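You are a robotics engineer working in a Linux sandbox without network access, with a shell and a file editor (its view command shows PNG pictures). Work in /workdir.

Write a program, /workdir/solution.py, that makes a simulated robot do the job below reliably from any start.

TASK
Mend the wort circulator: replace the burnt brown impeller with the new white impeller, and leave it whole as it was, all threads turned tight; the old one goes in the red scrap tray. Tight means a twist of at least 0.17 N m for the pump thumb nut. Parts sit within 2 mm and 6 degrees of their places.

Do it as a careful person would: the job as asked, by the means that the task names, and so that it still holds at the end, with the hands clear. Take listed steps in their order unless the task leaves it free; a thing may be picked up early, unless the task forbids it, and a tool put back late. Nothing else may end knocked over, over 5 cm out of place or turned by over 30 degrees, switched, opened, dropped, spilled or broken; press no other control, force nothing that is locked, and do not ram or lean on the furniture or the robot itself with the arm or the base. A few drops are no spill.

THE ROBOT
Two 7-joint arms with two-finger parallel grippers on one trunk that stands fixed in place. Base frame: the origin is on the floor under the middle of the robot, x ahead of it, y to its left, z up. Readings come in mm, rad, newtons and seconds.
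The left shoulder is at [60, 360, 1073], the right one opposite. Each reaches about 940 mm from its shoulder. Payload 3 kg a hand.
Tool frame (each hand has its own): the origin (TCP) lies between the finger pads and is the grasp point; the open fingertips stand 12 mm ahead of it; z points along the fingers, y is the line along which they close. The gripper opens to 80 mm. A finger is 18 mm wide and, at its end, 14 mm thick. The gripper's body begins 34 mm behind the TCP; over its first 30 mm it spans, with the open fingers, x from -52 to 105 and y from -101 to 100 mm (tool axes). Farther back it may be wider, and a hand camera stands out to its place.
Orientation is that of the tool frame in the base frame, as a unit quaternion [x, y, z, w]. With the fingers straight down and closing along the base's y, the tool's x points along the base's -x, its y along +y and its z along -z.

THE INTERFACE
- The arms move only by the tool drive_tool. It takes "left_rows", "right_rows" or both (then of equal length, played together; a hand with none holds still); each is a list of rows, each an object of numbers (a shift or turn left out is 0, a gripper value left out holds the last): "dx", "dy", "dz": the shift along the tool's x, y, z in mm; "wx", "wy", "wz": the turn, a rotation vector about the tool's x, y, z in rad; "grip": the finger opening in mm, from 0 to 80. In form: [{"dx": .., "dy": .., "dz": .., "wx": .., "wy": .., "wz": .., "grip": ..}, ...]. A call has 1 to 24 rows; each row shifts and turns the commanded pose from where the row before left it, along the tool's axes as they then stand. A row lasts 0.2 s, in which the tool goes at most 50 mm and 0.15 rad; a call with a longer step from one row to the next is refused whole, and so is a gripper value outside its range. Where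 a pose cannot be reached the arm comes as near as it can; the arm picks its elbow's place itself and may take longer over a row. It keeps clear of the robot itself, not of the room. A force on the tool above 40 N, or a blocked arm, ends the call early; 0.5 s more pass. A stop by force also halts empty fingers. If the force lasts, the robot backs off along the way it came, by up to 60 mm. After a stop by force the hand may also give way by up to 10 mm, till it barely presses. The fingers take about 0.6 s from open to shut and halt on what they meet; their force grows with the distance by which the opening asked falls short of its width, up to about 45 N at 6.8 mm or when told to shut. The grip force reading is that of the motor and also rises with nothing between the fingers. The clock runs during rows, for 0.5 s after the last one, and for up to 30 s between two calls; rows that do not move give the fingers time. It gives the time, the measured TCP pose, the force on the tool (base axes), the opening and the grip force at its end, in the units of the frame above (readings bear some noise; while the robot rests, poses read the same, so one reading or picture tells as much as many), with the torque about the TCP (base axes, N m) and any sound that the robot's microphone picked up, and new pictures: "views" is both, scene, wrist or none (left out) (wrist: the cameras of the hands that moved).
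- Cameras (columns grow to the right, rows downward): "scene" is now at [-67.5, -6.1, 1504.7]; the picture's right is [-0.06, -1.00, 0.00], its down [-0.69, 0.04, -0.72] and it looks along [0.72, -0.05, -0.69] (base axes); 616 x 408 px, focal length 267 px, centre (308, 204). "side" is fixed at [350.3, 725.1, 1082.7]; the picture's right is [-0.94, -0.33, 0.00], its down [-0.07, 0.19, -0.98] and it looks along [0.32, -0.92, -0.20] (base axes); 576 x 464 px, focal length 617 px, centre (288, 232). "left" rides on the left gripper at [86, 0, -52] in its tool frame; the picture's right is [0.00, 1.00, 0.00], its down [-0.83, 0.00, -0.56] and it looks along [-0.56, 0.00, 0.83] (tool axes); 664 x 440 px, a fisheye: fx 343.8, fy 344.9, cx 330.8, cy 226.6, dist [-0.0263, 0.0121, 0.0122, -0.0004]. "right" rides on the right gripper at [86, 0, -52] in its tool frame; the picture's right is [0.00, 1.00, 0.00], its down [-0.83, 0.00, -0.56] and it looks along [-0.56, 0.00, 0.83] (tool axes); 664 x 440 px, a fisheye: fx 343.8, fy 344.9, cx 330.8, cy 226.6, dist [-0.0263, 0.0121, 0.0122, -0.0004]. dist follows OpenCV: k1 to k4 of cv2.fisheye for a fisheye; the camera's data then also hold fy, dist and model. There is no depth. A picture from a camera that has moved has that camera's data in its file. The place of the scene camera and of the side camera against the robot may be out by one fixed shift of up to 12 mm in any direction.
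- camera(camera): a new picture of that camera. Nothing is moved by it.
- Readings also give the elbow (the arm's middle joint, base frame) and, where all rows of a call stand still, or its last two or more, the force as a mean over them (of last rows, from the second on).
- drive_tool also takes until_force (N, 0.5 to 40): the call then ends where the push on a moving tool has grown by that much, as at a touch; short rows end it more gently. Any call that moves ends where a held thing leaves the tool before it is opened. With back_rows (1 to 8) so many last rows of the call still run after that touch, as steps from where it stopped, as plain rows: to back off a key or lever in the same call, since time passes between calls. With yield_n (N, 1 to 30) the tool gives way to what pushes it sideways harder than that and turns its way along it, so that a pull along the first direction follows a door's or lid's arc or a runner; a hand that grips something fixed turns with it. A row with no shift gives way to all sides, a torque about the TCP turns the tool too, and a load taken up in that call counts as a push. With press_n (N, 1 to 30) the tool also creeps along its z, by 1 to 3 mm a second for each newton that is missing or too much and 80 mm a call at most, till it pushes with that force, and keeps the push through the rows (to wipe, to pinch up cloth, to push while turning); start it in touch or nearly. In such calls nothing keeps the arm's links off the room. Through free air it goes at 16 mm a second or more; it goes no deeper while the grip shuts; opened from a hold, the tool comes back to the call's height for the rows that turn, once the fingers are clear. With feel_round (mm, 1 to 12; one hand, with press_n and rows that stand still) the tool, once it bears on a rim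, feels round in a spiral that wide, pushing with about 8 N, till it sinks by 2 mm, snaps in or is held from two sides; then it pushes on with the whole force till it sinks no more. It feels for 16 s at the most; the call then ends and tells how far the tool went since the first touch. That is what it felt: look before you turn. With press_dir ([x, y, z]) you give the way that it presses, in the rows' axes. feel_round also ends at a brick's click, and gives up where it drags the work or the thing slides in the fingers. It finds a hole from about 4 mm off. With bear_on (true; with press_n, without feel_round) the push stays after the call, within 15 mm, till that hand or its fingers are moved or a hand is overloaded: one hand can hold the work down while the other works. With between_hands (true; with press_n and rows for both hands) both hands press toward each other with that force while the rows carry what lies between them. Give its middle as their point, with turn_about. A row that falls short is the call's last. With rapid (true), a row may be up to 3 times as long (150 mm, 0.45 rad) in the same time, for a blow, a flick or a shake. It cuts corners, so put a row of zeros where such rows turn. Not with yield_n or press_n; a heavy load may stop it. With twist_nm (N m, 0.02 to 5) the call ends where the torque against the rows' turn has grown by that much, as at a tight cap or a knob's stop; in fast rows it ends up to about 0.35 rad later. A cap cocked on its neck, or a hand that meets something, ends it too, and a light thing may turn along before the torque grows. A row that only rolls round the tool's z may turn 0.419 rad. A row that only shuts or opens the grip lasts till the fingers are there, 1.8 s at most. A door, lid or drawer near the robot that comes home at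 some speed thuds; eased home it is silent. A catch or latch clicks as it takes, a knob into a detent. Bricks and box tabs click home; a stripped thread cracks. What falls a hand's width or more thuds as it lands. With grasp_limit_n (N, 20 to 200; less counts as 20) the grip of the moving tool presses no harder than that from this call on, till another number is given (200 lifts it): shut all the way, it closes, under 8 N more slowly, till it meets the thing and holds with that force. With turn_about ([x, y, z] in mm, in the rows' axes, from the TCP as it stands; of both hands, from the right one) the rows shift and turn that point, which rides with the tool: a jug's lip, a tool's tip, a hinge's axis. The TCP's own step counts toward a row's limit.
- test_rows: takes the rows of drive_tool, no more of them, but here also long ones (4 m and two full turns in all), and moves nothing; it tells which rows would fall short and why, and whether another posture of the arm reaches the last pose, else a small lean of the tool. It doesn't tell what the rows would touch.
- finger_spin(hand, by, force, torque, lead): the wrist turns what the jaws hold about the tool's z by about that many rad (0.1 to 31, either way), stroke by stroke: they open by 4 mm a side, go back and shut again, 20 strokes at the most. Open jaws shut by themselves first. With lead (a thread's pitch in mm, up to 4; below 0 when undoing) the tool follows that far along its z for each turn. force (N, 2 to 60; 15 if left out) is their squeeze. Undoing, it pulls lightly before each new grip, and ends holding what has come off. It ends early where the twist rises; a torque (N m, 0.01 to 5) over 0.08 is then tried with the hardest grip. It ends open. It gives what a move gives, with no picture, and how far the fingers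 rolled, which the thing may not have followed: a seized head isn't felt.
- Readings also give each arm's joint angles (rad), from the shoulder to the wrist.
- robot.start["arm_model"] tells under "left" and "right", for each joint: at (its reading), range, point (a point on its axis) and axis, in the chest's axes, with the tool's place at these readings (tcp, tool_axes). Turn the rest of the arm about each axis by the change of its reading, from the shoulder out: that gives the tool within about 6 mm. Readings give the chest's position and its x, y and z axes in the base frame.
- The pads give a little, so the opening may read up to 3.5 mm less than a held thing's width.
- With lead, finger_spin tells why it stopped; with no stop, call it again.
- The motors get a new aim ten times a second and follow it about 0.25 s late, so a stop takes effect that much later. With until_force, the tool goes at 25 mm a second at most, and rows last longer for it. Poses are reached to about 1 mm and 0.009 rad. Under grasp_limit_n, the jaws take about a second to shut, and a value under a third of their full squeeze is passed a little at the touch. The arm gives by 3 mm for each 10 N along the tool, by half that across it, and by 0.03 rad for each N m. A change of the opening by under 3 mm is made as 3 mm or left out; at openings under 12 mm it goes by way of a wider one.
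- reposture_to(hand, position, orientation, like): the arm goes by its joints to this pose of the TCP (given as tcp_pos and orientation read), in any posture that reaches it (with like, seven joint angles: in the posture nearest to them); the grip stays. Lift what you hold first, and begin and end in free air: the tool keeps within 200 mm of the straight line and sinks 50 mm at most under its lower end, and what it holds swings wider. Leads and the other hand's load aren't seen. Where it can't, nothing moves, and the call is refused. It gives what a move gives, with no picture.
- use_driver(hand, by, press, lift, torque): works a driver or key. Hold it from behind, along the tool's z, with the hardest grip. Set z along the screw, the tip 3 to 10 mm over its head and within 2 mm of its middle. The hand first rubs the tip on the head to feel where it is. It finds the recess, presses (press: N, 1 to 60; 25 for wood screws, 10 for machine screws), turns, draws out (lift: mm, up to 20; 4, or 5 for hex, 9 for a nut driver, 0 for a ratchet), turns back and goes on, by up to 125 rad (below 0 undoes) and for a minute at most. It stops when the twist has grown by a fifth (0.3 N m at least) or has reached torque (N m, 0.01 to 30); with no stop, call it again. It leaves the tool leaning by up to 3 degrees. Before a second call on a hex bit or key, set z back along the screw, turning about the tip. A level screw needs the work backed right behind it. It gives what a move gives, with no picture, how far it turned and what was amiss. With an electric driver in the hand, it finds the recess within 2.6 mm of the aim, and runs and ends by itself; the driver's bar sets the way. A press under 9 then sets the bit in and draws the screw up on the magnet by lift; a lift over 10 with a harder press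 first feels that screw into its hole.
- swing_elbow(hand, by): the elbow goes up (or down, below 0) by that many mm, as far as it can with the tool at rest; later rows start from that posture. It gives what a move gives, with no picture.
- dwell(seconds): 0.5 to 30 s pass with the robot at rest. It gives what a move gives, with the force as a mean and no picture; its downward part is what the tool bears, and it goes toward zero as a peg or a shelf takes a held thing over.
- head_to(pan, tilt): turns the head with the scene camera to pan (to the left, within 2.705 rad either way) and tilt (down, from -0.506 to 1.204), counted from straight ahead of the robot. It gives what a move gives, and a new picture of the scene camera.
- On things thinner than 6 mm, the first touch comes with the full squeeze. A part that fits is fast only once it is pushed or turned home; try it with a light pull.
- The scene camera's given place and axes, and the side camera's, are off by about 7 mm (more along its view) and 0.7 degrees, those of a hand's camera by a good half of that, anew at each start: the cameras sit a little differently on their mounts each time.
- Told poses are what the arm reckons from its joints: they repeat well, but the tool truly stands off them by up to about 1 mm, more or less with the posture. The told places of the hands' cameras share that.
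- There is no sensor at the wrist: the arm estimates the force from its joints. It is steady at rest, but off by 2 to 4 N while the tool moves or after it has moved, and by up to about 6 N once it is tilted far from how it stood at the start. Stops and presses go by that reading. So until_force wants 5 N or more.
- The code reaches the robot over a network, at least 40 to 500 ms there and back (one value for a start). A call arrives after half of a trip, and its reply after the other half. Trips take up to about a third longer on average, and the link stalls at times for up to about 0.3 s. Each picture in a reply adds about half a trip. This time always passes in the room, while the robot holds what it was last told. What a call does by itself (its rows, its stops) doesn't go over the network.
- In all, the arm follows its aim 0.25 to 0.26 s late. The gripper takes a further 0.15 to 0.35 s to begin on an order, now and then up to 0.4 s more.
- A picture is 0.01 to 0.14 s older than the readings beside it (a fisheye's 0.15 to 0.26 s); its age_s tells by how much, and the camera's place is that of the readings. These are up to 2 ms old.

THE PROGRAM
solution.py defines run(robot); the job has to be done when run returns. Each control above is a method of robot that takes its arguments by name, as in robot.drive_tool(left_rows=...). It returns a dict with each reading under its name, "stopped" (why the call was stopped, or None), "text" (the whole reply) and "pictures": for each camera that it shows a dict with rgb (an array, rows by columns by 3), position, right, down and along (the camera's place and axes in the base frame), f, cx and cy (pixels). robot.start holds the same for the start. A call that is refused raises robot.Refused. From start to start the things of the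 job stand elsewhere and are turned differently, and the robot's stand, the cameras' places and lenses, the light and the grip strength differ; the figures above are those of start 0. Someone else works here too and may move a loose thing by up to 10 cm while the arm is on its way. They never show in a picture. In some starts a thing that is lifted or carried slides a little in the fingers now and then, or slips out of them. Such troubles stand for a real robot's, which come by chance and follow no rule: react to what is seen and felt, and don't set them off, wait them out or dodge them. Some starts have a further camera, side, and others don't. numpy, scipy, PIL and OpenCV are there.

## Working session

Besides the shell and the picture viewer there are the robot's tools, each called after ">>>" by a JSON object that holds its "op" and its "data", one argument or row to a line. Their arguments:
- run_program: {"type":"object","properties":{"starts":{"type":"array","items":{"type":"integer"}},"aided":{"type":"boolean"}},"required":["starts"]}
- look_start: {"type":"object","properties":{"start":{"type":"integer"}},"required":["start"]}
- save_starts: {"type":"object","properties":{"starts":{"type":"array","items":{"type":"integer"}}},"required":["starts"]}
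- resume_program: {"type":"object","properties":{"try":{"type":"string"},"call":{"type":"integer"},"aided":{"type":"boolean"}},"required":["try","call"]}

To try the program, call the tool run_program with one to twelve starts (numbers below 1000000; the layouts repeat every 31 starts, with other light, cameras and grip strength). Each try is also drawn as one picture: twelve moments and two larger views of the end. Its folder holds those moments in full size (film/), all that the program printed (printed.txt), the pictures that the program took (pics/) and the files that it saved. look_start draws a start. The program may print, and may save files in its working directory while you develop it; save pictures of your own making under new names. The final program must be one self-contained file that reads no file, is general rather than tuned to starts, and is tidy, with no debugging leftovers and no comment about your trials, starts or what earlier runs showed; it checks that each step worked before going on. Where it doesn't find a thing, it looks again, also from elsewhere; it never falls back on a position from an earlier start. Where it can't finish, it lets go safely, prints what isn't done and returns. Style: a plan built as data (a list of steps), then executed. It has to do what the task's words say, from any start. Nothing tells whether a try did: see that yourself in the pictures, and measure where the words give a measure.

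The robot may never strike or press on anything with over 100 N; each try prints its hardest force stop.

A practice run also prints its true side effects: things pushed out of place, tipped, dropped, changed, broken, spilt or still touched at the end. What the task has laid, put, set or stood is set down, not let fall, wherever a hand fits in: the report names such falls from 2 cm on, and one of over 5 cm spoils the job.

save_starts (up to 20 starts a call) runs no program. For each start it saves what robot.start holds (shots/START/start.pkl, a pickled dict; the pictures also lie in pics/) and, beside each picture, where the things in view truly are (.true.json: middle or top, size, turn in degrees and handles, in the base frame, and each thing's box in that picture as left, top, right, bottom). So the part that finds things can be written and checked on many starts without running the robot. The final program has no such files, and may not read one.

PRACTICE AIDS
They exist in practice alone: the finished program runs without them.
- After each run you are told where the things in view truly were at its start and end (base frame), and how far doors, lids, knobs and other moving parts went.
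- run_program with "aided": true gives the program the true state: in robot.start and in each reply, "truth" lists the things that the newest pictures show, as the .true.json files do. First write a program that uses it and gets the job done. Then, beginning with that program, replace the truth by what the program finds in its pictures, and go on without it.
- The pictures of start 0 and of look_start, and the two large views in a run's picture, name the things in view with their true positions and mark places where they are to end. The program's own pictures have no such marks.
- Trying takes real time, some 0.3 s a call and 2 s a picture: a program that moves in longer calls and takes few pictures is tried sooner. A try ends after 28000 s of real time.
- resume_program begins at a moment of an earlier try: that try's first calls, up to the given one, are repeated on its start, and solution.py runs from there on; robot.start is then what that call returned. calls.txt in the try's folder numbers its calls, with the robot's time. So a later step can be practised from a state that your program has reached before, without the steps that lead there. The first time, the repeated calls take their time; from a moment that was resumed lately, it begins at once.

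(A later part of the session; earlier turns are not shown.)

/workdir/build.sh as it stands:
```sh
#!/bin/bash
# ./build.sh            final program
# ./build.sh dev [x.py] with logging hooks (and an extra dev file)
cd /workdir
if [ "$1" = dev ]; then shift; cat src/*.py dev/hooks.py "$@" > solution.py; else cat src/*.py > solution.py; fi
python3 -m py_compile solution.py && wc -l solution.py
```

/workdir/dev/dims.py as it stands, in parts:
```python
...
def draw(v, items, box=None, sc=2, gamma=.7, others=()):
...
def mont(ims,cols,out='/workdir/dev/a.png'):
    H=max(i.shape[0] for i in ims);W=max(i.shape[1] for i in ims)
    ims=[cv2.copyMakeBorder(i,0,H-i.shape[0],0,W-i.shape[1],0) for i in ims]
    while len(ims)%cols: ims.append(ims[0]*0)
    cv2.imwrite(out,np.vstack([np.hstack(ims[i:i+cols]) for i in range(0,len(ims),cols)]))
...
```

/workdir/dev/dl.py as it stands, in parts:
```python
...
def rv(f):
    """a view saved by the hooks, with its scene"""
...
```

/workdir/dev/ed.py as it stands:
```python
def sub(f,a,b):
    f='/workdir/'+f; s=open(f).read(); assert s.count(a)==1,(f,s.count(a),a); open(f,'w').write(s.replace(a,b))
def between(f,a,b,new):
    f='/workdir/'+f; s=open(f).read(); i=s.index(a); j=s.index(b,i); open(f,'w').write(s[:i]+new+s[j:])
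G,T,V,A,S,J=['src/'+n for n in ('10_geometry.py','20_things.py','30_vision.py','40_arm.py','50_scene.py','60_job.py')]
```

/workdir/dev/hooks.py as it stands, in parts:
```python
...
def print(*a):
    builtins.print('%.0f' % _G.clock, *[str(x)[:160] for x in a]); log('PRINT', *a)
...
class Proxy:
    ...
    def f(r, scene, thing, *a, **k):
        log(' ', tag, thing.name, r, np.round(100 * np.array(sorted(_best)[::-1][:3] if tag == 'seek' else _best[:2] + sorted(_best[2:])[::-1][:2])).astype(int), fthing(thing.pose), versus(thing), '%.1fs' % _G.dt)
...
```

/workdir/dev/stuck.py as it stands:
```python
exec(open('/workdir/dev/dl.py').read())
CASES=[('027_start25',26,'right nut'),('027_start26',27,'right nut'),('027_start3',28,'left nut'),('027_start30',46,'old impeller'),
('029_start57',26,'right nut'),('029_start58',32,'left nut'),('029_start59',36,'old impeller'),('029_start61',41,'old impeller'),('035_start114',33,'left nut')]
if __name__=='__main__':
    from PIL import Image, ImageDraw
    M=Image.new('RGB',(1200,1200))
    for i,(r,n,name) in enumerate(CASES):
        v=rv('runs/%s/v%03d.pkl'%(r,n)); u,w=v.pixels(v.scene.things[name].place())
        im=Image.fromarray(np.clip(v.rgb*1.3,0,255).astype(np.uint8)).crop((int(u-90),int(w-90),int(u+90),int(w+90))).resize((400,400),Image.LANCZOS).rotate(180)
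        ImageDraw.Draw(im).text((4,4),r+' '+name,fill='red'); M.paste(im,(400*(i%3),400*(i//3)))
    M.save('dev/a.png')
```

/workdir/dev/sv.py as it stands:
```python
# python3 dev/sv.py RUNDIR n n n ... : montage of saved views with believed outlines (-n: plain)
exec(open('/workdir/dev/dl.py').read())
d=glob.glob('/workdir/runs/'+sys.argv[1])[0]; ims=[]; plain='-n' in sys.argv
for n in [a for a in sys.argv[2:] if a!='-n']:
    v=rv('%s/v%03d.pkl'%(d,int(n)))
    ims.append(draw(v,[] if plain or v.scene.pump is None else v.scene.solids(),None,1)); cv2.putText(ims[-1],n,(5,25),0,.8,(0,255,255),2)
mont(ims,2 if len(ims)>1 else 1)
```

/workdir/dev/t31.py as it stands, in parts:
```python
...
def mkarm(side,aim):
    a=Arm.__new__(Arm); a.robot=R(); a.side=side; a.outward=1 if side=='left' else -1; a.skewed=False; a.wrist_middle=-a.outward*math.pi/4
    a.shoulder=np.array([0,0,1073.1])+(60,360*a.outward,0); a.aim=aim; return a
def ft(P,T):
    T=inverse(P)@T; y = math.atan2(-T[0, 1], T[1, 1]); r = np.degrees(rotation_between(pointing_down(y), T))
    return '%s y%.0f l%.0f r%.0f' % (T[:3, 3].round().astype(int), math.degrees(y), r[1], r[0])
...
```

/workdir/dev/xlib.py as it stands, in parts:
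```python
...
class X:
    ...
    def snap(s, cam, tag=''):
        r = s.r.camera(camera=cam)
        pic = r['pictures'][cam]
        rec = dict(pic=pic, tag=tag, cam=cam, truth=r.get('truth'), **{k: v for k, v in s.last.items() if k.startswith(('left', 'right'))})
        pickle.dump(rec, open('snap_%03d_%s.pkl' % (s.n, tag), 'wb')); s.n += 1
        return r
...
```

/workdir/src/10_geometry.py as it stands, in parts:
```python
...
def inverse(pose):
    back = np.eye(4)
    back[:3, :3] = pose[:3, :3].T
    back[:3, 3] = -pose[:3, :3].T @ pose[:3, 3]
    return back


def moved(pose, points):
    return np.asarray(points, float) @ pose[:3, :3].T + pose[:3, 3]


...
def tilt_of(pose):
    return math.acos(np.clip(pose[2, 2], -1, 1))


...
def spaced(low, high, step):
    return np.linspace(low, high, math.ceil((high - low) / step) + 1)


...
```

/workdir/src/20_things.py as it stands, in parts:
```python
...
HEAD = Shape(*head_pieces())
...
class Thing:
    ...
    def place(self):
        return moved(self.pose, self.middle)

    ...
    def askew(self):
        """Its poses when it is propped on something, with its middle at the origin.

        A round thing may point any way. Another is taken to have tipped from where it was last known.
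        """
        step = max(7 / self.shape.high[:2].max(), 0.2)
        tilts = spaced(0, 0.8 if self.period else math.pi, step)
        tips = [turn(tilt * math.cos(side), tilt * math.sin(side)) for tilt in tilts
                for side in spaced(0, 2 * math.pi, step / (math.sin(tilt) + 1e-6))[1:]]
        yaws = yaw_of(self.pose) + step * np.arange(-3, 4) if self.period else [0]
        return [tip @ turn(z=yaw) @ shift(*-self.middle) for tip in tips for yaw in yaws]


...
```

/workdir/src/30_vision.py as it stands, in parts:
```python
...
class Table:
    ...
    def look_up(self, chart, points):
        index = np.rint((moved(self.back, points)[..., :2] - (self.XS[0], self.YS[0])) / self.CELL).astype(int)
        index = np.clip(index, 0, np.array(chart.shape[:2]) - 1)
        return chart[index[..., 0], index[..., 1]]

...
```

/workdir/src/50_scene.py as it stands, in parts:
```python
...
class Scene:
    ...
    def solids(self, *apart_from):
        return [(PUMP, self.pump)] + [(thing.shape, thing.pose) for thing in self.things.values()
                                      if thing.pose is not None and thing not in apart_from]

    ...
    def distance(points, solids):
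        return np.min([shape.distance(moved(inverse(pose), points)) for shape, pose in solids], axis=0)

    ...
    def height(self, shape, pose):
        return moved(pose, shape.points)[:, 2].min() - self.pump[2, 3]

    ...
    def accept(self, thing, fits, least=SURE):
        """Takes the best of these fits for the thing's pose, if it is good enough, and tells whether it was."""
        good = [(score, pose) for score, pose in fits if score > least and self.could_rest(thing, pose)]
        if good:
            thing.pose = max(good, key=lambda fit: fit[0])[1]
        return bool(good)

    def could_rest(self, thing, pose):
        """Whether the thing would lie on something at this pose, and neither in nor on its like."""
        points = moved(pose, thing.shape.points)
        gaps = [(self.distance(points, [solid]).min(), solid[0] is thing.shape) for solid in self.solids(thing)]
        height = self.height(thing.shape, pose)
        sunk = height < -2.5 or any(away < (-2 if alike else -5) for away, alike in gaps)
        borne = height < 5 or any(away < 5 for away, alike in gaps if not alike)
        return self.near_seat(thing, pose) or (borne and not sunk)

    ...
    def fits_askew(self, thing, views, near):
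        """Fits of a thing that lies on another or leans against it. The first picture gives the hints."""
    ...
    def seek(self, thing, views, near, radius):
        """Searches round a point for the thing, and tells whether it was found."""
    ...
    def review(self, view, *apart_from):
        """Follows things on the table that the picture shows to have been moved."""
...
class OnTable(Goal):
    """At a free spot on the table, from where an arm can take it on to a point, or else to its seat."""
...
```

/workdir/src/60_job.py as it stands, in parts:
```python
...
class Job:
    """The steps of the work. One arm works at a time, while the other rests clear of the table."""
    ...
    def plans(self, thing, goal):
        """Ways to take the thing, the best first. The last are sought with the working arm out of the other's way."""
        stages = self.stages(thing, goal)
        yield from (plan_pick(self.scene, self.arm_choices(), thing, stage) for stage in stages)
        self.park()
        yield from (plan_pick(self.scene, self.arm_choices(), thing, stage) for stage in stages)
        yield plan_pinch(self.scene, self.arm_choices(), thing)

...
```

```bash
cd /workdir && for s in 135 137; do echo == $s; grep -v " plan .*None" runs/036_start$s/log.txt | grep -v "    #" | cut -c1-200 | grep -B22 -m1 "Traceback" | head -24; done; cat dev/drop.py
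```

```text
== 135
 458.6   confirm left nut False [ 0  0 37 33] [-130.5   37.3   15.2] yaw126.6 tilt54.2 | err [10.   3.   7.6] true yaw 21.0 tilt 90 1.7s
 462.3  view v021 right [-225.2   94.3  219.9] y0 l0 r0.2
 462.3   seek left nut True [50 33 32] [-141.9   31.6   12.4] yaw-70.2 tilt91.5 | err [-0.3 -0.4 -0.1] true yaw 21.0 tilt 90 5.1s
 462.3 ===  set the head aside
 462.3  plan head OnTable (0, 0) ('right', '[  0.   0. 108.] y30 l-0 r0.0', 'grip', array([-0., -0., 42.])) 1.9s
 473.7  view v022 right [  0.5  -0.  157.6] y30 l0 r0.2
 473.7   confirm head True [69 70] [-0.  -0.1 66.1] yaw-0.1 tilt0.1 | err [-0.6 -0.3 -0.2] true yaw -90.0 tilt 0 0.3s
 483.0 PRINT INDUCED head [ -0.6  -9.6 100.7] yaw-1.4 tilt0.2
 488.6 PRINT set the head aside: the head slipped out of the fingers
 490.2  view v023 right [ -2.9 -48.9 172.7] y24 l-0 r0.0
 490.2   confirm head False [ 6  8 17 13] [ -3.7 -49.5 101.3] yaw-6.6 tilt0.4 | err [-16.2 -37.2  16. ] true yaw -88.0 tilt 13 11.6s
 504.3  view v024 right [-52.9 -48.9 185. ] y0 l-0 r0.1
 504.3   confirm head False [10 13 12 12] [ -3.7 -49.5 101.3] yaw-6.6 tilt0.4 | err [-16.2 -37.2  16. ] true yaw -88.0 tilt 13 12.1s
 518.4  view v025 right [-93.1   1.1 220. ] y0 l0 r0.1
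 518.4   seek head False [64 64 64] [ -3.7 -49.5 101.3] yaw-6.6 tilt0.4 | err [-16.2 -37.2  16. ] true yaw -88.0 tilt 13 267.3s
 551.2  view v026 right [-129.6 -218.8  300.5] y0 l0 r0.1
 554.3  view v027 right [-129.7   40.7  299.9] y0 l0 r0.1
 554.3   seek head False [22 21 20] [ -3.7 -49.5 101.3] yaw-6.6 tilt0.4 | err [-16.2 -37.2  16. ] true yaw -88.0 tilt 13 332.4s
 587.1  view v028 right [-90.  230.4 249.7] y0 l-0 r0.1
 589.9  view v029 right [-89.2   1.  230.4] y0 l0 r0.1
 593.2  view v030 right [ -89.2 -299.   231.5] y0 l0 r0.1
 593.2   seek head False [22 19 18] [ -3.7 -49.5 101.3] yaw-6.6 tilt0.4 | err [-16.2 -37.2  16. ] true yaw -88.0 tilt 13 380.4s
 593.2 Traceback (most recent call last):
== 137
 398.6 PRINT set the left nut aside: the left nut slipped out of the fingers
 399.4  view v014 right [-88.6 139.9 116.9] y15 l0 r0.3
 399.4   confirm left nut True [ 0  0 82 50] [-79.5 129.8  -0. ] yaw0.1 tilt0.0 | err [ 0.2 -0.8  0.3] true yaw -3.0 tilt 0 1.4s
 399.4 ===  set the head aside
 399.4  plan head OnTable (0, 0) ('right', '[  0.   0. 108.] y-0 l0 r0.0', 'grip', array([-0.,  0., 42.])) 1.8s
 406.8  view v015 right [ -0.2   0.2 157.8] y-0 l-0 r0.2
 406.8   confirm head True [72 72] [-0.4  0.1 66. ] yaw0.1 tilt0.0 | err [ 0.1 -0.6  0.2] true yaw -90.0 tilt 0 0.3s
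 417.9 PRINT INDUCED head [  2.4 -48.5 101.5] yaw-10.0 tilt0.3
 422.5 PRINT set the head aside: the head slipped out of the fingers
 423.4  view v016 right [  4.1 -88.  173.8] y-18 l-0 r0.3
 423.4   confirm head False [ 7  7 19 17] [  4.3 -88.5 101.6] yaw-17.6 tilt0.2 | err [-5.6 -9.  51.9] true yaw -126.0 tilt 70 11.4s
 437.0  view v017 right [-46.2 -88.  185.6] y-0 l0 r0.2
 437.0   confirm head False [ 9 10 27 24] [  4.3 -88.5 101.6] yaw-17.6 tilt0.2 | err [-5.6 -9.  51.9] true yaw -126.0 tilt 70 13.1s
 452.3  view v018 right [-85.9 -37.7 221. ] y-0 l0 r0.1
 452.3   seek head False [32 30 29] [  4.3 -88.5 101.6] yaw-17.6 tilt0.2 | err [-5.6 -9.  51.9] true yaw -126.0 tilt 70 232.0s
 485.0  view v019 right [-130.3 -219.7  300.9] y-0 l0 r0.1
 488.1  view v020 right [-130.2   40.3  301. ] y-0 l0 r0.1
 488.1   seek head False [27 27 27] [  4.3 -88.5 101.6] yaw-17.6 tilt0.2 | err [-5.6 -9.  51.9] true yaw -126.0 tilt 70 298.8s
 520.5  view v021 right [-132.   187.2  250.3] y-0 l0 r0.1
 523.1  view v022 right [-89.6   0.8 228.4] y0 l-0 r-0.1
 526.4  view v023 right [ -89.5 -299.3  227.2] y0 l-0 r-0.1
 526.4   seek head False [21 21 21] [  4.3 -88.5 101.6] yaw-17.6 tilt0.2 | err [-5.6 -9.  51.9] true yaw -126.0 tilt 70 384.5s
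 526.4 Traceback (most recent call last):

# ======== DEV: induced drops, like the natural ones ========
_rng = None
_drops = {}
_drive = Arm.drive
DROP_P, SEED = 0.5, 0
wrap(Job, 'do', before=lambda job, st: _drops.clear())
def _dropping(arm, rows, **options):
    global _rng
    if _rng is None: _rng = np.random.default_rng(int(abs(arm.readings['left_tcp_pos'][0]) * 10) + SEED)
    thing = arm.load
    if thing and not options and len(rows) >= 10 and not _drops:
        _drops[thing.name] = 1
        if _rng.random() < DROP_P:
            off_pump = _G.job.scene.over_pump(thing.pose)
            if off_pump and thing.shape is NUT: k = int(_rng.integers(max(len(rows) - 9, 2), len(rows) - 1))
            else: k = int(_rng.integers(1 if off_pump else 3, min(len(rows) - 3, 13)))
            _drive(arm, rows[:k])
            if thing.shape is not HEAD and _rng.random() < (0.75 if thing.shape is NUT else 0.4):
                _drive(arm, [{'wy': float(_rng.choice([-1, 1]) * _rng.uniform(0.02, 0.09))}] * 4)
            arm.load = None
            more = [dict(r) for r in rows[k:k + 4]]; more[0]['grip'] = arm.width + 10
            print('INDUCED', thing.name, fthing(thing.pose))
            _drive(arm, more)
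            arm.load = thing
            _drive(arm, [{'grip': 0.0}])
            raise Mishap('INDUCED: caught again')
    return _drive(arm, rows, **options)
Arm.drive = _dropping
print = lambda *a: (builtins.print('%.0f' % _G.clock, *[str(x)[:90] for x in a]) if 'INDUCED' not in str(a) and 'slipped' not in str(a) else 0, log('PRINT', *a))
```

```bash
cd /workdir && python3 dev/sv.py 036_start135 24 25 -n && cp dev/a.png dev/b.png && python3 dev/sv.py 036_start137 17 18 -n && python3 -c "
import cv2,numpy as np
cv2.imwrite('dev/a.png',np.vstack([cv2.imread('dev/b.png'),cv2.imread('dev/a.png')]))"
cat > dev/t43.py <<'E'
exec(open('/workdir/dev/dl.py').read())
vs=[rv('runs/036_start135/v%03d.pkl'%n) for n in (24,25,23)]; sc=vs[0].scene; T=sc.things['head']
t0=time.time(); fits=sc.fits_askew(T,vs,T.place()); print(time.time()-t0)
for s,p in fits[:5]:
    pts=moved(p,T.shape.points)
    print(round(s,2),(inverse(sc.pump)@p)[:3,3],math.degrees(tilt_of(p)),[round(sc.distance(pts,[so]).min(),1) for so in sc.solids(T)],sc.could_rest(T,p))
E
python3 dev/t43.py
```

```text
74.70732855796814
0.62 [  9.16 -15.56  84.38] 12.788462275616595 [np.float64(1.2), np.float64(159.9), np.float64(114.8), np.float64(-5.3), np.float64(67.9), np.float64(112.6)] False
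0.62 [  9.16 -15.56  84.38] 12.788681414473848 [np.float64(1.2), np.float64(159.9), np.float64(114.8), np.float64(-5.3), np.float64(67.9), np.float64(112.6)] False
0.62 [  9.16 -15.56  84.38] 12.788467613550033 [np.float64(1.2), np.float64(159.9), np.float64(114.8), np.float64(-5.3), np.float64(67.9), np.float64(112.6)] False
0.62 [  9.16 -15.56  84.38] 12.788548623903157 [np.float64(1.2), np.float64(159.9), np.float64(114.8), np.float64(-5.3), np.float64(67.9), np.float64(112.6)] False
0.62 [  9.16 -15.56  84.38] 12.788601048970277 [np.float64(1.2), np.float64(159.9), np.float64(114.8), np.float64(-5.3), np.float64(67.9), np.float64(112.6)] False
```

View /workdir/dev/a.png

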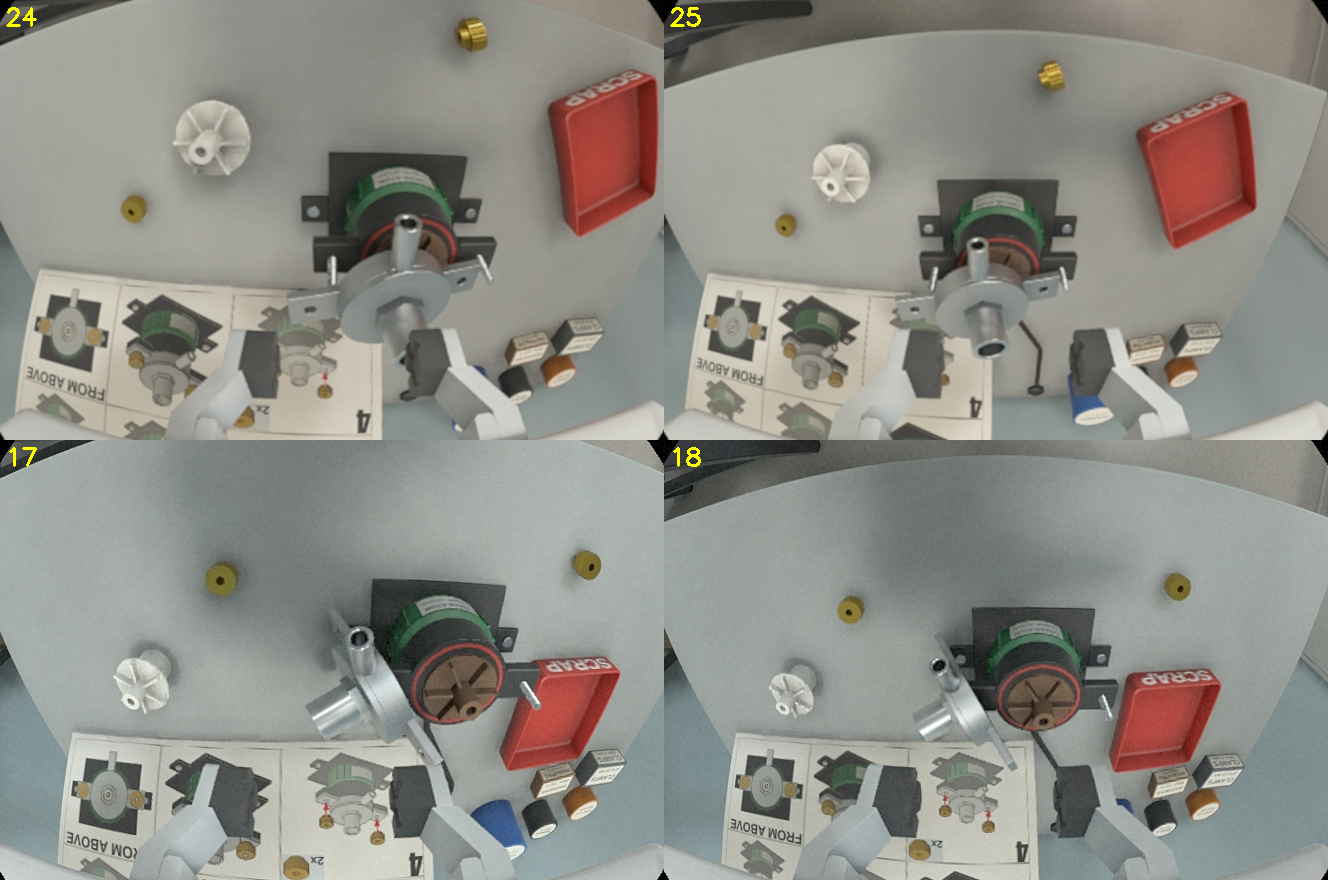

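```bash
cd /workdir && python3 - <<'E'
exec(open('/workdir/dev/ed.py').read())
sub(T,"tilts = spaced(0, 0.8 if self.period else math.pi, step)","tilts = spaced(0, 1.4 if self.period else math.pi, step)")
sub(S,'''        """Whether the thing would lie on something at this pose, and neither in nor on its like."""
''','''        """Whether the thing would lie on something here, and neither in nor on its like. The head is hollow."""
''')
sub(S,'''        height = self.height(thing.shape, pose)
        sunk = height < -2.5 or any(away < (-2 if alike else -5) for away, alike in gaps)
''','''        height, overlap = self.height(thing.shape, pose), 9 if thing.shape is HEAD else 5
        sunk = height < -2.5 or any(-away > (2 if alike else overlap) for away, alike in gaps)
''')
E
cat > dev/t43.py <<'E'
exec(open('/workdir/dev/t31.py').read().split("def one(")[0])
def one(c):
    r,ns=c
    vs=[rv('runs/%s/v%03d.pkl'%(r,n)) for n in ns]; sc=vs[0].scene; T=sc.things['head']; T.dropped=True; out=[]
    t0=time.time(); fits=sc.fits_askew(T,vs,T.place()); out.append('%s %.0fs'%(r,time.time()-t0))
    for s,p in sorted(fits,key=lambda f:-f[0])[:3]:
        pts=moved(p,T.shape.points)
        out.append(str((round(s,2),moved(inverse(sc.pump)@p,(-14,0,26)),round(math.degrees(tilt_of(p))),[round(float(sc.distance(pts,[so]).min()),1) for so in sc.solids(T)],sc.could_rest(T,p))))
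    if sc.accept(T,fits):
        arms=[mkarm(s,vs[0].tool) for s in ('right','left')]
        for a in arms: a.calibrated=True
        job=Job.__new__(Job); job.arms=arms; job.arm=arms[0]; job.scene=sc; job.park=lambda:0
        t0=time.time(); p=next(filter(None,job.plans(T,OnTable(sc,T,arms))),None)
        out.append('plan %s %.0fs'%(p and (p[0].side,ft(sc.pump,p[1]@p[2]),p[3]),time.time()-t0))
    return '\n'.join(out)
if __name__=='__main__':
    with Pool(2) as p: print('\n'.join(p.map(one,[('036_start135',(24,25,23)),('036_start137',(17,18,16))],1)))
E
timeout 570 python3 dev/t43.py
```

```text
036_start135 167s
(0.62, array([ -2.23, -10.53, 111.16]), 13, [1.2, 159.9, 114.8, -5.3, 67.9, 112.6], True)
(0.62, array([ -2.23, -10.53, 111.16]), 13, [1.2, 159.9, 114.8, -5.3, 67.9, 112.6], True)
(0.62, array([ -2.23, -10.53, 111.16]), 13, [1.2, 159.9, 114.8, -5.3, 67.9, 112.6], True)
plan ('right', '[ 13  -7 125] y17 l9 r9', 27) 2s
036_start137 152s
(0.6, array([ -2.64, -75.6 ,  75.92]), 70, [-2.1, 65.3, 186.2, 14.7, 119.1, 140.7], True)
(0.6, array([ -2.64, -75.6 ,  75.92]), 70, [-2.1, 65.3, 186.2, 14.7, 119.1, 140.7], True)
(0.6, array([ -2.65, -75.6 ,  75.93]), 70, [-2.1, 65.3, 186.2, 14.7, 119.1, 140.7], True)
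plan ('right', '[ 15 -86  76] y-62 l45 r-14', 27) 15s
```

```bash
cd /workdir && cat > dev/short.py <<'E'
PLAN = [s for s in PLAN if 'tighten' not in s.title and 'whole' not in s.title]
E
./build.sh dev dev/drop.py dev/short.py
```

```text
1910 solution.py
```

>>> {"op": "run_program", "data": {
  "starts": [131,132,133,134,135,136,137,138,57,58,59,61],
  "aided": true
}}

```text
start 131: the program ran to its end; ended at 1041 s after 425 calls; force stops 0; side effects: none; picture: runs/042_start131/film.png
truly, at the start (base frame, mm): white impeller middle [592.0, 12.0, 773.0], turned -33.0 degrees; steel pump head middle [681.0, 0.0, 837.0], turned -90.0 degrees; pump thumb nut middle [695.0, 52.0, 825.0], turned -90.0 degrees; pump thumb nut middle [695.0, -52.0, 825.0], turned -90.0 degrees; red scrap tray top [696.0, 214.0, 749.0], turned -118.0 degrees; red scrap tray middle [696.0, 214.0, 760.0], turned -118.0 degrees; leaflet middle [929.0, -223.0, 878.0], turned -89.0 degrees; clamp carton middle [890.0, 300.0, 760.0], turned -96.0 degrees; washer carton middle [905.0, 215.0, 756.0], turned -82.0 degrees
truly, at the end (base frame, mm): white impeller middle [695.0, 0.0, 809.0], turned 9.0 degrees; steel pump head middle [682.0, 0.0, 837.0], turned -90.0 degrees; pump thumb nut middle [695.0, 52.0, 831.0], turned -164.0 degrees; pump thumb nut middle [695.0, -52.0, 831.0], turned 65.0 degrees; burnt brown impeller middle [682.0, 208.0, 772.0], turned 143.0 degrees; red scrap tray top [696.0, 214.0, 749.0], turned -118.0 degrees
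526 set the left nut aside: no hand could get at the left nut
1041 Done: the new impeller is in, the pump is whole and tight, and the old impeller is in the

start 132: the program ran to its end; ended at 820 s after 454 calls; force stops 0; side effects: none; picture: runs/042_start132/film.png
truly, at the start (base frame, mm): white impeller middle [764.0, -324.0, 773.0], turned -120.0 degrees; steel pump head middle [731.0, 0.0, 837.0], turned -90.0 degrees; pump thumb nut middle [745.0, 52.0, 825.0], turned -90.0 degrees; pump thumb nut middle [745.0, -52.0, 825.0], turned -90.0 degrees; red scrap tray top [744.0, 245.0, 749.0], turned -76.0 degrees; leaflet middle [958.0, -211.0, 878.0], turned -92.0 degrees; red scrap tray middle [744.0, 245.0, 760.0], turned -76.0 degrees
truly, at the end (base frame, mm): white impeller middle [745.0, 0.0, 809.0], turned -144.0 degrees; steel pump head middle [731.0, -1.0, 837.0], turned -89.0 degrees; pump thumb nut middle [745.0, 52.0, 831.0], turned 42.0 degrees; pump thumb nut middle [745.0, -52.0, 831.0], turned 30.0 degrees; burnt brown impeller middle [744.0, 244.0, 772.0], turned -107.0 degrees; red scrap tray top [744.0, 245.0, 749.0], turned -76.0 degrees
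820 Done: the new impeller is in, the pump is whole and tight, and the old impeller is in the

start 133: the program ran to its end; ended at 811 s after 238 calls; force stops 0; side effects: wp worn was dropped, not set down; picture: runs/042_start133/film.png
truly, at the start (base frame, mm): white impeller middle [579.0, -50.0, 773.0], turned -157.0 degrees; steel pump head middle [681.0, 0.0, 837.0], turned -90.0 degrees; pump thumb nut middle [695.0, 52.0, 825.0], turned -90.0 degrees; pump thumb nut middle [695.0, -52.0, 825.0], turned -90.0 degrees; red scrap tray top [726.0, 163.0, 749.0], turned 168.0 degrees; leaflet middle [862.0, -242.0, 878.0], turned -91.0 degrees
truly, at the end (base frame, mm): 
811 Stopped: the old impeller is nowhere to be seen. Not done: put the old impeller in the tray; fit the new impeller; put the head back; put the right n

start 134: the program ran to its end; ended at 818 s after 592 calls; force stops 0; side effects: none; picture: runs/042_start134/film.png
truly, at the start (base frame, mm): white impeller middle [656.0, -315.0, 773.0], turned 62.0 degrees; steel pump head middle [731.0, -100.0, 837.0], turned -90.0 degrees; pump thumb nut middle [745.0, -48.0, 825.0], turned -90.0 degrees; pump thumb nut middle [745.0, -152.0, 825.0], turned -90.0 degrees; red scrap tray top [814.0, 107.0, 749.0], turned -82.0 degrees; red scrap tray middle [814.0, 107.0, 760.0], turned -82.0 degrees
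truly, at the end (base frame, mm): white impeller middle [745.0, -101.0, 809.0], turned 83.0 degrees; steel pump head middle [730.0, -101.0, 837.0], turned -90.0 degrees; pump thumb nut middle [745.0, -48.0, 831.0], turned 27.0 degrees; pump thumb nut middle [745.0, -152.0, 831.0], turned 68.0 degrees; burnt brown impeller middle [789.0, 85.0, 777.0], turned -81.0 degrees; red scrap tray top [814.0, 107.0, 749.0], turned -82.0 degrees
818 Done: the new impeller is in, the pump is whole and tight, and the old impeller is in the

start 135: the program ran to its end; ended at 841 s after 334 calls; force stops 0; side effects: none; picture: runs/042_start135/film.png
truly, at the start (base frame, mm): white impeller middle [621.0, -233.0, 773.0], turned -154.0 degrees; steel pump head middle [681.0, -100.0, 837.0], turned -90.0 degrees; pump thumb nut middle [695.0, -48.0, 825.0], turned -90.0 degrees; pump thumb nut middle [695.0, -152.0, 825.0], turned -90.0 degrees; red scrap tray top [627.0, 91.0, 749.0], turned -65.0 degrees; red scrap tray middle [627.0, 91.0, 760.0], turned -65.0 degrees; leaflet middle [878.0, -317.0, 878.0], turned -91.0 degrees; clamp carton middle [890.0, 200.0, 760.0], turned -96.0 degrees
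truly, at the end (base frame, mm): white impeller middle [695.0, -100.0, 809.0], turned -154.0 degrees; steel pump head middle [682.0, -99.0, 837.0], turned -90.0 degrees; pump thumb nut middle [695.0, -48.0, 831.0], turned -28.0 degrees; pump thumb nut middle [695.0, -152.0, 831.0], turned 50.0 degrees; burnt brown impeller middle [615.0, 108.0, 777.0], turned -69.0 degrees; red scrap tray top [616.0, 111.0, 749.0], turned -52.0 degrees
841 Done: the new impeller is in, the pump is whole and tight, and the old impeller is in the

start 136: the program ran to its end; ended at 928 s after 500 calls; force stops 0; side effects: none; picture: runs/042_start136/film.png
truly, at the start (base frame, mm): white impeller middle [704.0, -321.0, 773.0], turned -152.0 degrees; steel pump head middle [731.0, 0.0, 837.0], turned -90.0 degrees; pump thumb nut middle [745.0, 52.0, 825.0], turned -90.0 degrees; pump thumb nut middle [745.0, -52.0, 825.0], turned -90.0 degrees; red scrap tray top [657.0, 260.0, 749.0], turned -96.0 degrees; red scrap tray middle [657.0, 260.0, 760.0], turned -96.0 degrees; leaflet middle [963.0, -224.0, 878.0], turned -90.0 degrees; clamp carton middle [940.0, 300.0, 760.0], turned -96.0 degrees
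truly, at the end (base frame, mm): white impeller middle [745.0, 0.0, 809.0], turned 120.0 degrees; steel pump head middle [732.0, 0.0, 837.0], turned -90.0 degrees; pump thumb nut middle [745.0, 52.0, 831.0], turned 0.0 degrees; pump thumb nut middle [745.0, -52.0, 831.0], turned 64.0 degrees; burnt brown impeller middle [656.0, 264.0, 772.0], turned 161.0 degrees; red scrap tray top [657.0, 260.0, 749.0], turned -96.0 degrees
928 Done: the new impeller is in, the pump is whole and tight, and the old impeller is in the

start 137: the program ran to its end; ended at 1132 s after 623 calls; force stops 1, the hardest at 46 N; side effects: none; picture: runs/042_start137/film.png
truly, at the start (base frame, mm): white impeller middle [768.0, -247.0, 773.0], turned 116.0 degrees; steel pump head middle [731.0, 0.0, 837.0], turned -90.0 degrees; pump thumb nut middle [745.0, 52.0, 825.0], turned -90.0 degrees; pump thumb nut middle [745.0, -52.0, 825.0], turned -90.0 degrees; red scrap tray top [827.0, 157.0, 749.0], turned -87.0 degrees
truly, at the end (base frame, mm): white impeller middle [744.0, 0.0, 809.0], turned -180.0 degrees; steel pump head middle [732.0, 0.0, 837.0], turned -90.0 degrees; pump thumb nut middle [745.0, 52.0, 831.0], turned 75.0 degrees; pump thumb nut middle [745.0, -52.0, 831.0], turned 18.0 degrees; burnt brown impeller middle [813.0, 156.0, 777.0], turned 14.0 degrees; red scrap tray top [827.0, 157.0, 749.0], turned -87.0 degrees
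1132 Done: the new impeller is in, the pump is whole and tight, and the old impeller is in the

start 138: the program ran to its end; ended at 1019 s after 476 calls; force stops 0; side effects: none; picture: runs/042_start138/film.png
truly, at the start (base frame, mm): white impeller middle [719.0, -413.0, 773.0], turned 19.0 degrees; steel pump head middle [681.0, -100.0, 837.0], turned -90.0 degrees; pump thumb nut middle [695.0, -48.0, 825.0], turned -90.0 degrees; pump thumb nut middle [695.0, -152.0, 825.0], turned -90.0 degrees; red scrap tray top [632.0, 68.0, 749.0], turned -63.0 degrees; red scrap tray middle [632.0, 68.0, 760.0], turned -63.0 degrees
truly, at the end (base frame, mm): white impeller middle [695.0, -101.0, 809.0], turned 47.0 degrees; steel pump head middle [681.0, -100.0, 837.0], turned -90.0 degrees; pump thumb nut middle [695.0, -48.0, 831.0], turned -46.0 degrees; pump thumb nut middle [695.0, -152.0, 831.0], turned 67.0 degrees; burnt brown impeller middle [632.0, 68.0, 777.0], turned -81.0 degrees; red scrap tray top [632.0, 68.0, 749.0], turned -63.0 degrees
1019 Done: the new impeller is in, the pump is whole and tight, and the old impeller is in the

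start 57: the program ran to its end; ended at 1673 s after 553 calls; force stops 0; side effects: none; picture: runs/042_start57/film.png
truly, at the start (base frame, mm): white impeller middle [741.0, 118.0, 773.0], turned 54.0 degrees; steel pump head middle [681.0, 0.0, 837.0], turned -90.0 degrees; pump thumb nut middle [695.0, 52.0, 825.0], turned -90.0 degrees; pump thumb nut middle [695.0, -52.0, 825.0], turned -90.0 degrees; red scrap tray top [743.0, 251.0, 749.0], turned -73.0 degrees; leaflet middle [904.0, -236.0, 878.0], turned -93.0 degrees; red scrap tray middle [743.0, 251.0, 760.0], turned -73.0 degrees
truly, at the end (base frame, mm): white impeller middle [695.0, 0.0, 809.0], turned -170.0 degrees; steel pump head middle [682.0, 0.0, 837.0], turned -90.0 degrees; pump thumb nut middle [639.0, 156.0, 753.0], turned -25.0 degrees; pump thumb nut middle [758.0, -76.0, 753.0], turned -28.0 degrees; burnt brown impeller middle [746.0, 255.0, 772.0], turned 100.0 degrees; red scrap tray top [745.0, 255.0, 749.0], turned -74.0 degrees
1101 put the right nut on its stud: no hand could get at the right nut
1167 put the right nut on its stud: no hand could get at the right nut
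1229 put the right nut on its stud: no hand could get at the right nut
1291 put the right nut on its stud: no hand could get at the right nut
1354 put the right nut on its stud: no hand could get at the right nut
1416 put the right nut on its stud: no hand could get at the right nut
1478 put the right nut on its stud: no hand could get at the right nut
1541 put the right nut on its stud: no hand could get at the right nut
1602 put the right nut on its stud: no hand could get at the right nut
1665 put the right nut on its stud: no hand could get at the right nut
1673 Stopped: 10 attempts to put the right nut on its stud have failed. Not done: put the right nut on its stud; put the left nut on its stud; see that the old impeller is

start 58: the program ran to its end; ended at 1487 s after 1124 calls; force stops 0; side effects: none; picture: runs/042_start58/film.png
truly, at the start (base frame, mm): white impeller middle [456.0, -348.0, 773.0], turned 149.0 degrees; steel pump head middle [552.0, -411.0, 837.0], turned -135.0 degrees; pump thumb nut middle [599.0, -384.0, 825.0], turned -135.0 degrees; pump thumb nut middle [525.0, -458.0, 825.0], turned -135.0 degrees; red scrap tray top [685.0, -232.0, 749.0], turned -115.0 degrees; leaflet middle [560.0, -711.0, 878.0], turned -132.0 degrees
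truly, at the end (base frame, mm): white impeller middle [562.0, -421.0, 809.0], turned 22.0 degrees; steel pump head middle [553.0, -411.0, 837.0], turned -135.0 degrees; pump thumb nut middle [599.0, -384.0, 831.0], turned 30.0 degrees; pump thumb nut middle [525.0, -458.0, 831.0], turned -173.0 degrees; burnt brown impeller middle [684.0, -232.0, 777.0], turned -118.0 degrees; red scrap tray top [685.0, -232.0, 749.0], turned -115.0 degrees
1112 put the right nut on its stud: the right arm was stopped: stopped in row 2 (right hand): t
1486 Done: the new impeller is in, the pump is whole and tight, and the old impeller is in the

start 59: the program ran to its end; ended at 593 s after 179 calls; force stops 0; side effects: wp worn was dropped, not set down; picture: runs/042_start59/film.png
truly, at the start (base frame, mm): white impeller middle [756.0, -185.0, 773.0], turned -152.0 degrees; steel pump head middle [731.0, -50.0, 837.0], turned -90.0 degrees; pump thumb nut middle [745.0, 2.0, 825.0], turned -90.0 degrees; pump thumb nut middle [745.0, -102.0, 825.0], turned -90.0 degrees; red scrap tray top [746.0, 163.0, 749.0], turned -117.0 degrees; red scrap tray middle [746.0, 163.0, 760.0], turned -117.0 degrees
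truly, at the end (base frame, mm): white impeller middle [666.0, -206.0, 773.0], turned -155.0 degrees; steel pump head middle [739.0, -371.0, 771.0], turned -105.0 degrees; pump thumb nut middle [674.0, 74.0, 753.0], turned -31.0 degrees; pump thumb nut middle [689.0, -279.0, 753.0], turned -17.0 degrees; burnt brown impeller middle [786.0, -196.0, 768.0], turned -46.0 degrees; red scrap tray top [746.0, 163.0, 749.0], turned -117.0 degrees
593 Stopped: the old impeller is nowhere to be seen. Not done: put the old impeller in the tray; fit the new impeller; put the head back; put the right n

start 61: the program ran to its end; ended at 1271 s after 577 calls; force stops 0; side effects: none; picture: runs/042_start61/film.png
truly, at the start (base frame, mm): white impeller middle [641.0, -290.0, 773.0], turned -81.0 degrees; steel pump head middle [731.0, -50.0, 837.0], turned -90.0 degrees; pump thumb nut middle [745.0, 2.0, 825.0], turned -90.0 degrees; pump thumb nut middle [745.0, -102.0, 825.0], turned -90.0 degrees; red scrap tray top [745.0, 123.0, 749.0], turned -97.0 degrees; red scrap tray middle [745.0, 123.0, 760.0], turned -97.0 degrees
truly, at the end (base frame, mm): white impeller middle [745.0, -50.0, 809.0], turned -66.0 degrees; steel pump head middle [731.0, -51.0, 837.0], turned -90.0 degrees; pump thumb nut middle [745.0, 2.0, 831.0], turned -108.0 degrees; pump thumb nut middle [745.0, -102.0, 831.0], turned 56.0 degrees; burnt brown impeller middle [746.0, 127.0, 772.0], turned -18.0 degrees; red scrap tray top [745.0, 123.0, 749.0], turned -97.0 degrees
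778 put the right nut on its stud: the fingers shut to 0 mm instead of on the right nut
1270 Done: the new impeller is in, the pump is whole and tight, and the old impeller is in the
```

```bash
cd /workdir; for s in 59 133; do echo == $s; grep -v " plan .*None" runs/042_start$s/log.txt | grep -v "    #" | cut -c1-190 | grep -B14 -m1 "Traceback" | head -14; done; echo == 137; grep -n "STOP" runs/042_start137/log.txt | grep -v "as was asked" | cut -c1-330; echo == 58; grep -B7 -A3 "arm was stopped" runs/042_start58/log.txt | cut -c1-300; grep -c INDUCED runs/042_start*/log.txt | tr '\n' ' '
```

```text
== 59
 503.2 PRINT put the old impeller in the tray: the old impeller slipped out of the fingers
 504.2  view v020 right [ -7.6  17.8 191.4] y16 l-35 r0.3
 504.2   confirm old impeller False [0 0 0 0] [ 10.1  22.7 108.5] yaw16.3 tilt17.2 | err [-39.3 166.5 111. ] true yaw -46.0 tilt 72 0.7s
 508.3  view v021 right [-48.6  21.5 185.2] y-0 l0 r0.3
 508.3   confirm old impeller False [0 0 0 0] [ 10.1  22.7 108.5] yaw16.3 tilt17.2 | err [-39.3 166.5 111. ] true yaw -46.0 tilt 72 1.0s
 511.7  view v022 right [-88.3  71.2 220. ] y-0 l0 r0.3
 511.7   seek old impeller False [69 34 28] [ 10.1  22.7 108.5] yaw16.3 tilt17.2 | err [-39.3 166.5 111. ] true yaw -46.0 tilt 72 16.0s
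 531.3  view v023 right [-129.1 -219.   300.6] y-0 l0 r0.3
 534.8  view v024 right [-128.7   41.1  300.1] y-0 l0 r0.3
 534.8   seek old impeller False [66 66 31] [ 10.1  22.7 108.5] yaw16.3 tilt17.2 | err [-39.3 166.5 111. ] true yaw -46.0 tilt 72 18.3s
 556.2  view v025 right [-103.8  217.4  250.1] y-0 l0 r0.3
 559.4  view v026 right [-89.2   0.5 230.7] y-0 l0 r0.3
 563.1  view v027 right [ -89.9 -299.7  231.5] y-0 l0 r0.3
 563.1   seek old impeller False [67 66 65] [ 10.1  22.7 108.5] yaw16.3 tilt17.2 | err [-39.3 166.5 111. ] true yaw -46.0 tilt 72 26.0s
== 133
 724.5 PRINT put the old impeller in the tray: the old impeller slipped out of the fingers
 725.8  view v030 right [  5.8 115.4 197.6] y30 l-27 r0.2
 725.8   confirm old impeller False [0 0 0 0] [ 20.  123.1 113.5] yaw29.9 tilt15.2  0.4s
 731.0  view v031 right [-37.9 119.7 185.7] y0 l0 r0.1
 731.0   confirm old impeller False [0 0 0 0] [ 20.  123.1 113.5] yaw29.9 tilt15.2  0.7s
 735.1  view v032 right [-78.1 169.6 220.7] y0 l0 r0.1
 735.1   seek old impeller False [26 26 25] [ 20.  123.1 113.5] yaw29.9 tilt15.2  12.0s
 752.7  view v033 right [-131.5 -219.9  300.3] y0 l0 r0.1
 757.6  view v034 right [-131.4   39.7  300.8] y0 l0 r0.1
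 757.6   seek old impeller False [24 17 15] [ 20.  123.1 113.5] yaw29.9 tilt15.2  14.4s
 776.5  view v035 right [-104.1  215.2  250.7] y0 l-0 r0.1
 781.1  view v036 right [-90.7   0.1 230.9] y0 l0 r0.1
 786.0  view v037 right [ -90.7 -299.9  230.9] y0 l0 r0.1
 786.0   seek old impeller False [24 24 23] [ 20.  123.1 113.5] yaw29.9 tilt15.2  19.8s
== 137
95: 393.9    #91 r 11  [-57.  108.4 109.9] y34 l-0 r-0.2 F [-1.9  0.7  1.2] Tz 0.0 o 0.0 27.1 STOP stopped in row 9 (right hand): the held thing left the tool; the commanded pose is now the
271: 752.2    #332 r 20  [-71.6 110.1 108.3] y15 l-0 r0.1 F [-2.1 -0.3 -1.2] Tz -0.08 o 0.0 25.6 STOP stopped in row 5 (right hand): the held thing left the tool; the commanded pose is now the
285: 771.6    #344 r 19  [-69.8  98.2  98.8] y16 l-0 r0.1 F [-0.9  0.4 -0.3] Tz -0.1 o 0.0 29.0 STOP stopped in row 4 (right hand): the held thing left the tool; the commanded pose is now the
529:1120.2    #616 r 2 {'press_n': 10, 'feel_round': 4} [-0.4 53.9 91.5] y90 l-0 r-1.0 F [-2.9  0.6 -2. ] Tz 0.19 o 22.6 36.8 STOP stopped in row 2 (right hand): the force on the tool passed its limit at 46 N (the readings are from after the stop); the commanded pose is now the measured one
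== 58
1103.0    #664 r 10  [ -76.9 -226.3   50.9] y15 l48 r-0.2 F [0.2 1.5 1.6] Tz 0.03 o 38.9 0.1 
1103.9  view v053 right [ -77.  -226.7   51.2] y15 l48 r-0.1
1103.9   confirm right nut True [55 67 55 38] [-112.  -236.4   15.1] yaw-165.1 tilt172.9  0.9s
1106.7    #667 r 3  [ -71.1 -222.6   47.1] y15 l53 r5.0 F [0.  0.2 0.6] Tz -0.16 o 38.9 0.0 
1109.5    #668 r 10 {'until_force': 7.0} [-106.4 -235.1   18.7] y15 l52 r4.8 F [-1.6  0.6  1.5] Tz -0.11 o 38.9 0.0 
1110.7    #669 r 2  [-108.7 -236.9   19. ] y15 l52 r4.8 F [-1.3  0.7  1.4] Tz -0.15 o 38.9 0.1 
1111.8    #670 r 2  [-107.7 -236.3   19.3] y15 l52 r4.8 F [-0.9  0.8  1. ] Tz -0.19 o 38.9 0.1 STOP stopped in row 2 (right hand): the arm was blocked (forearm on something outside); the com
1111.8 PRINT put the right nut on its stud: the right arm was stopped: stopped in row 2 (right hand): the arm was blocked (forearm on something outside); the commanded pose is now the measured one
1112.7  view v054 right [-107.8 -236.4   19.2] y15 l52 r4.8
1112.7   confirm right nut True [68 71 42 35] [-111.9 -236.8   16. ] yaw-165.7 tilt177.1  1.0s
1112.7  plan right nut OnTable (0, 0) None 0.4s
runs/042_start131/log.txt:4 runs/042_start132/log.txt:4 runs/042_start133/log.txt:4 runs/042_start134/log.txt:2 runs/042_start135/log.txt:4 runs/042_start136/log.txt:6 runs/042_start137/log.txt:4 runs/042_start138/log.txt:4 runs/042_start57/log.txt:4 runs/042_start58/log.txt:7 runs/042_start59/log.txt:1 runs/042_start61/log.txt:3 
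```

```bash
cd /workdir && cat > dev/t44.py <<'E'
exec(open('/workdir/dev/t31.py').read().split("def one(")[0])
vs=[rv('runs/042_start59/v%03d.pkl'%n) for n in (21,22,20)]; sc=vs[0].scene; T=sc.things['old impeller']; T.dropped=True
W=sc.things['new impeller']; print('white',(inverse(sc.pump)@W.pose)[:3,3])
for v in vs:
    t0=time.time(); sc.review(v,T); print('white',(inverse(sc.pump)@W.pose)[:3,3],round(time.time()-t0,1))
print(sc.seek(T,vs,T.place(),150),moved(inverse(sc.pump),T.place()))
fs=sorted(glob.glob('runs/042_start57/v*.pkl')); v=rv(fs[-1]); sc=v.scene; t=sc.table
for y in (-200,-150,-100,-76,-40,0,40,80): print(y,[int(t.look_up(t.to_clutter,moved(sc.pump,(x,y,0)))) for x in range(40,200,20)])
print(fs[-1],[ (t['name'],t.get('centre'),t.get('size'),t.get('tilt')) for t in v.snap['truth'] if 'leaflet' in t['name']])
w=rv('runs/042_start59/v022.pkl')
mont([draw(w,w.scene.solids(),None,1),draw(v,[],None,1)],2)
E
python3 dev/t44.py; ls runs/042_start58/film
```

```text
white [  10.96 -135.28    0.12]
white [ -79.1  -156.83   -0.07] 1.5
white [ -79.1  -156.83   -0.07] 0.5
white [ -79.1  -156.83   -0.07] 0.1
False [  0.89  20.33 139.04]
-200 [67, 47, 28, 8, -12, -32, -52, -72]
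-150 [74, 54, 34, 16, -8, -28, -48, -68]
-100 [76, 56, 36, 16, -8, -25, -45, -65]
-76 [79, 59, 40, 20, -4, -24, -44, -64]
-40 [80, 60, 40, 20, 4, -20, -28, -28]
0 [88, 68, 49, 33, 21, 16, 16, 16]
40 [105, 89, 76, 65, 59, 56, 56, 56]
80 [132, 120, 109, 103, 99, 96, 93, 77]
runs/042_start57/v099.pkl [('leaflet', [904.0, -236.0, 878.0], [420.0, 193.0, 265.0], 0)]
00_0s.png
01_38s.png
02_110s.png
03_161s.png
04_245s.png
05_356s.png
06_481s.png
07_668s.png
08_921s.png
09_1137s.png
10_1329s.png
11_1487s.png
```

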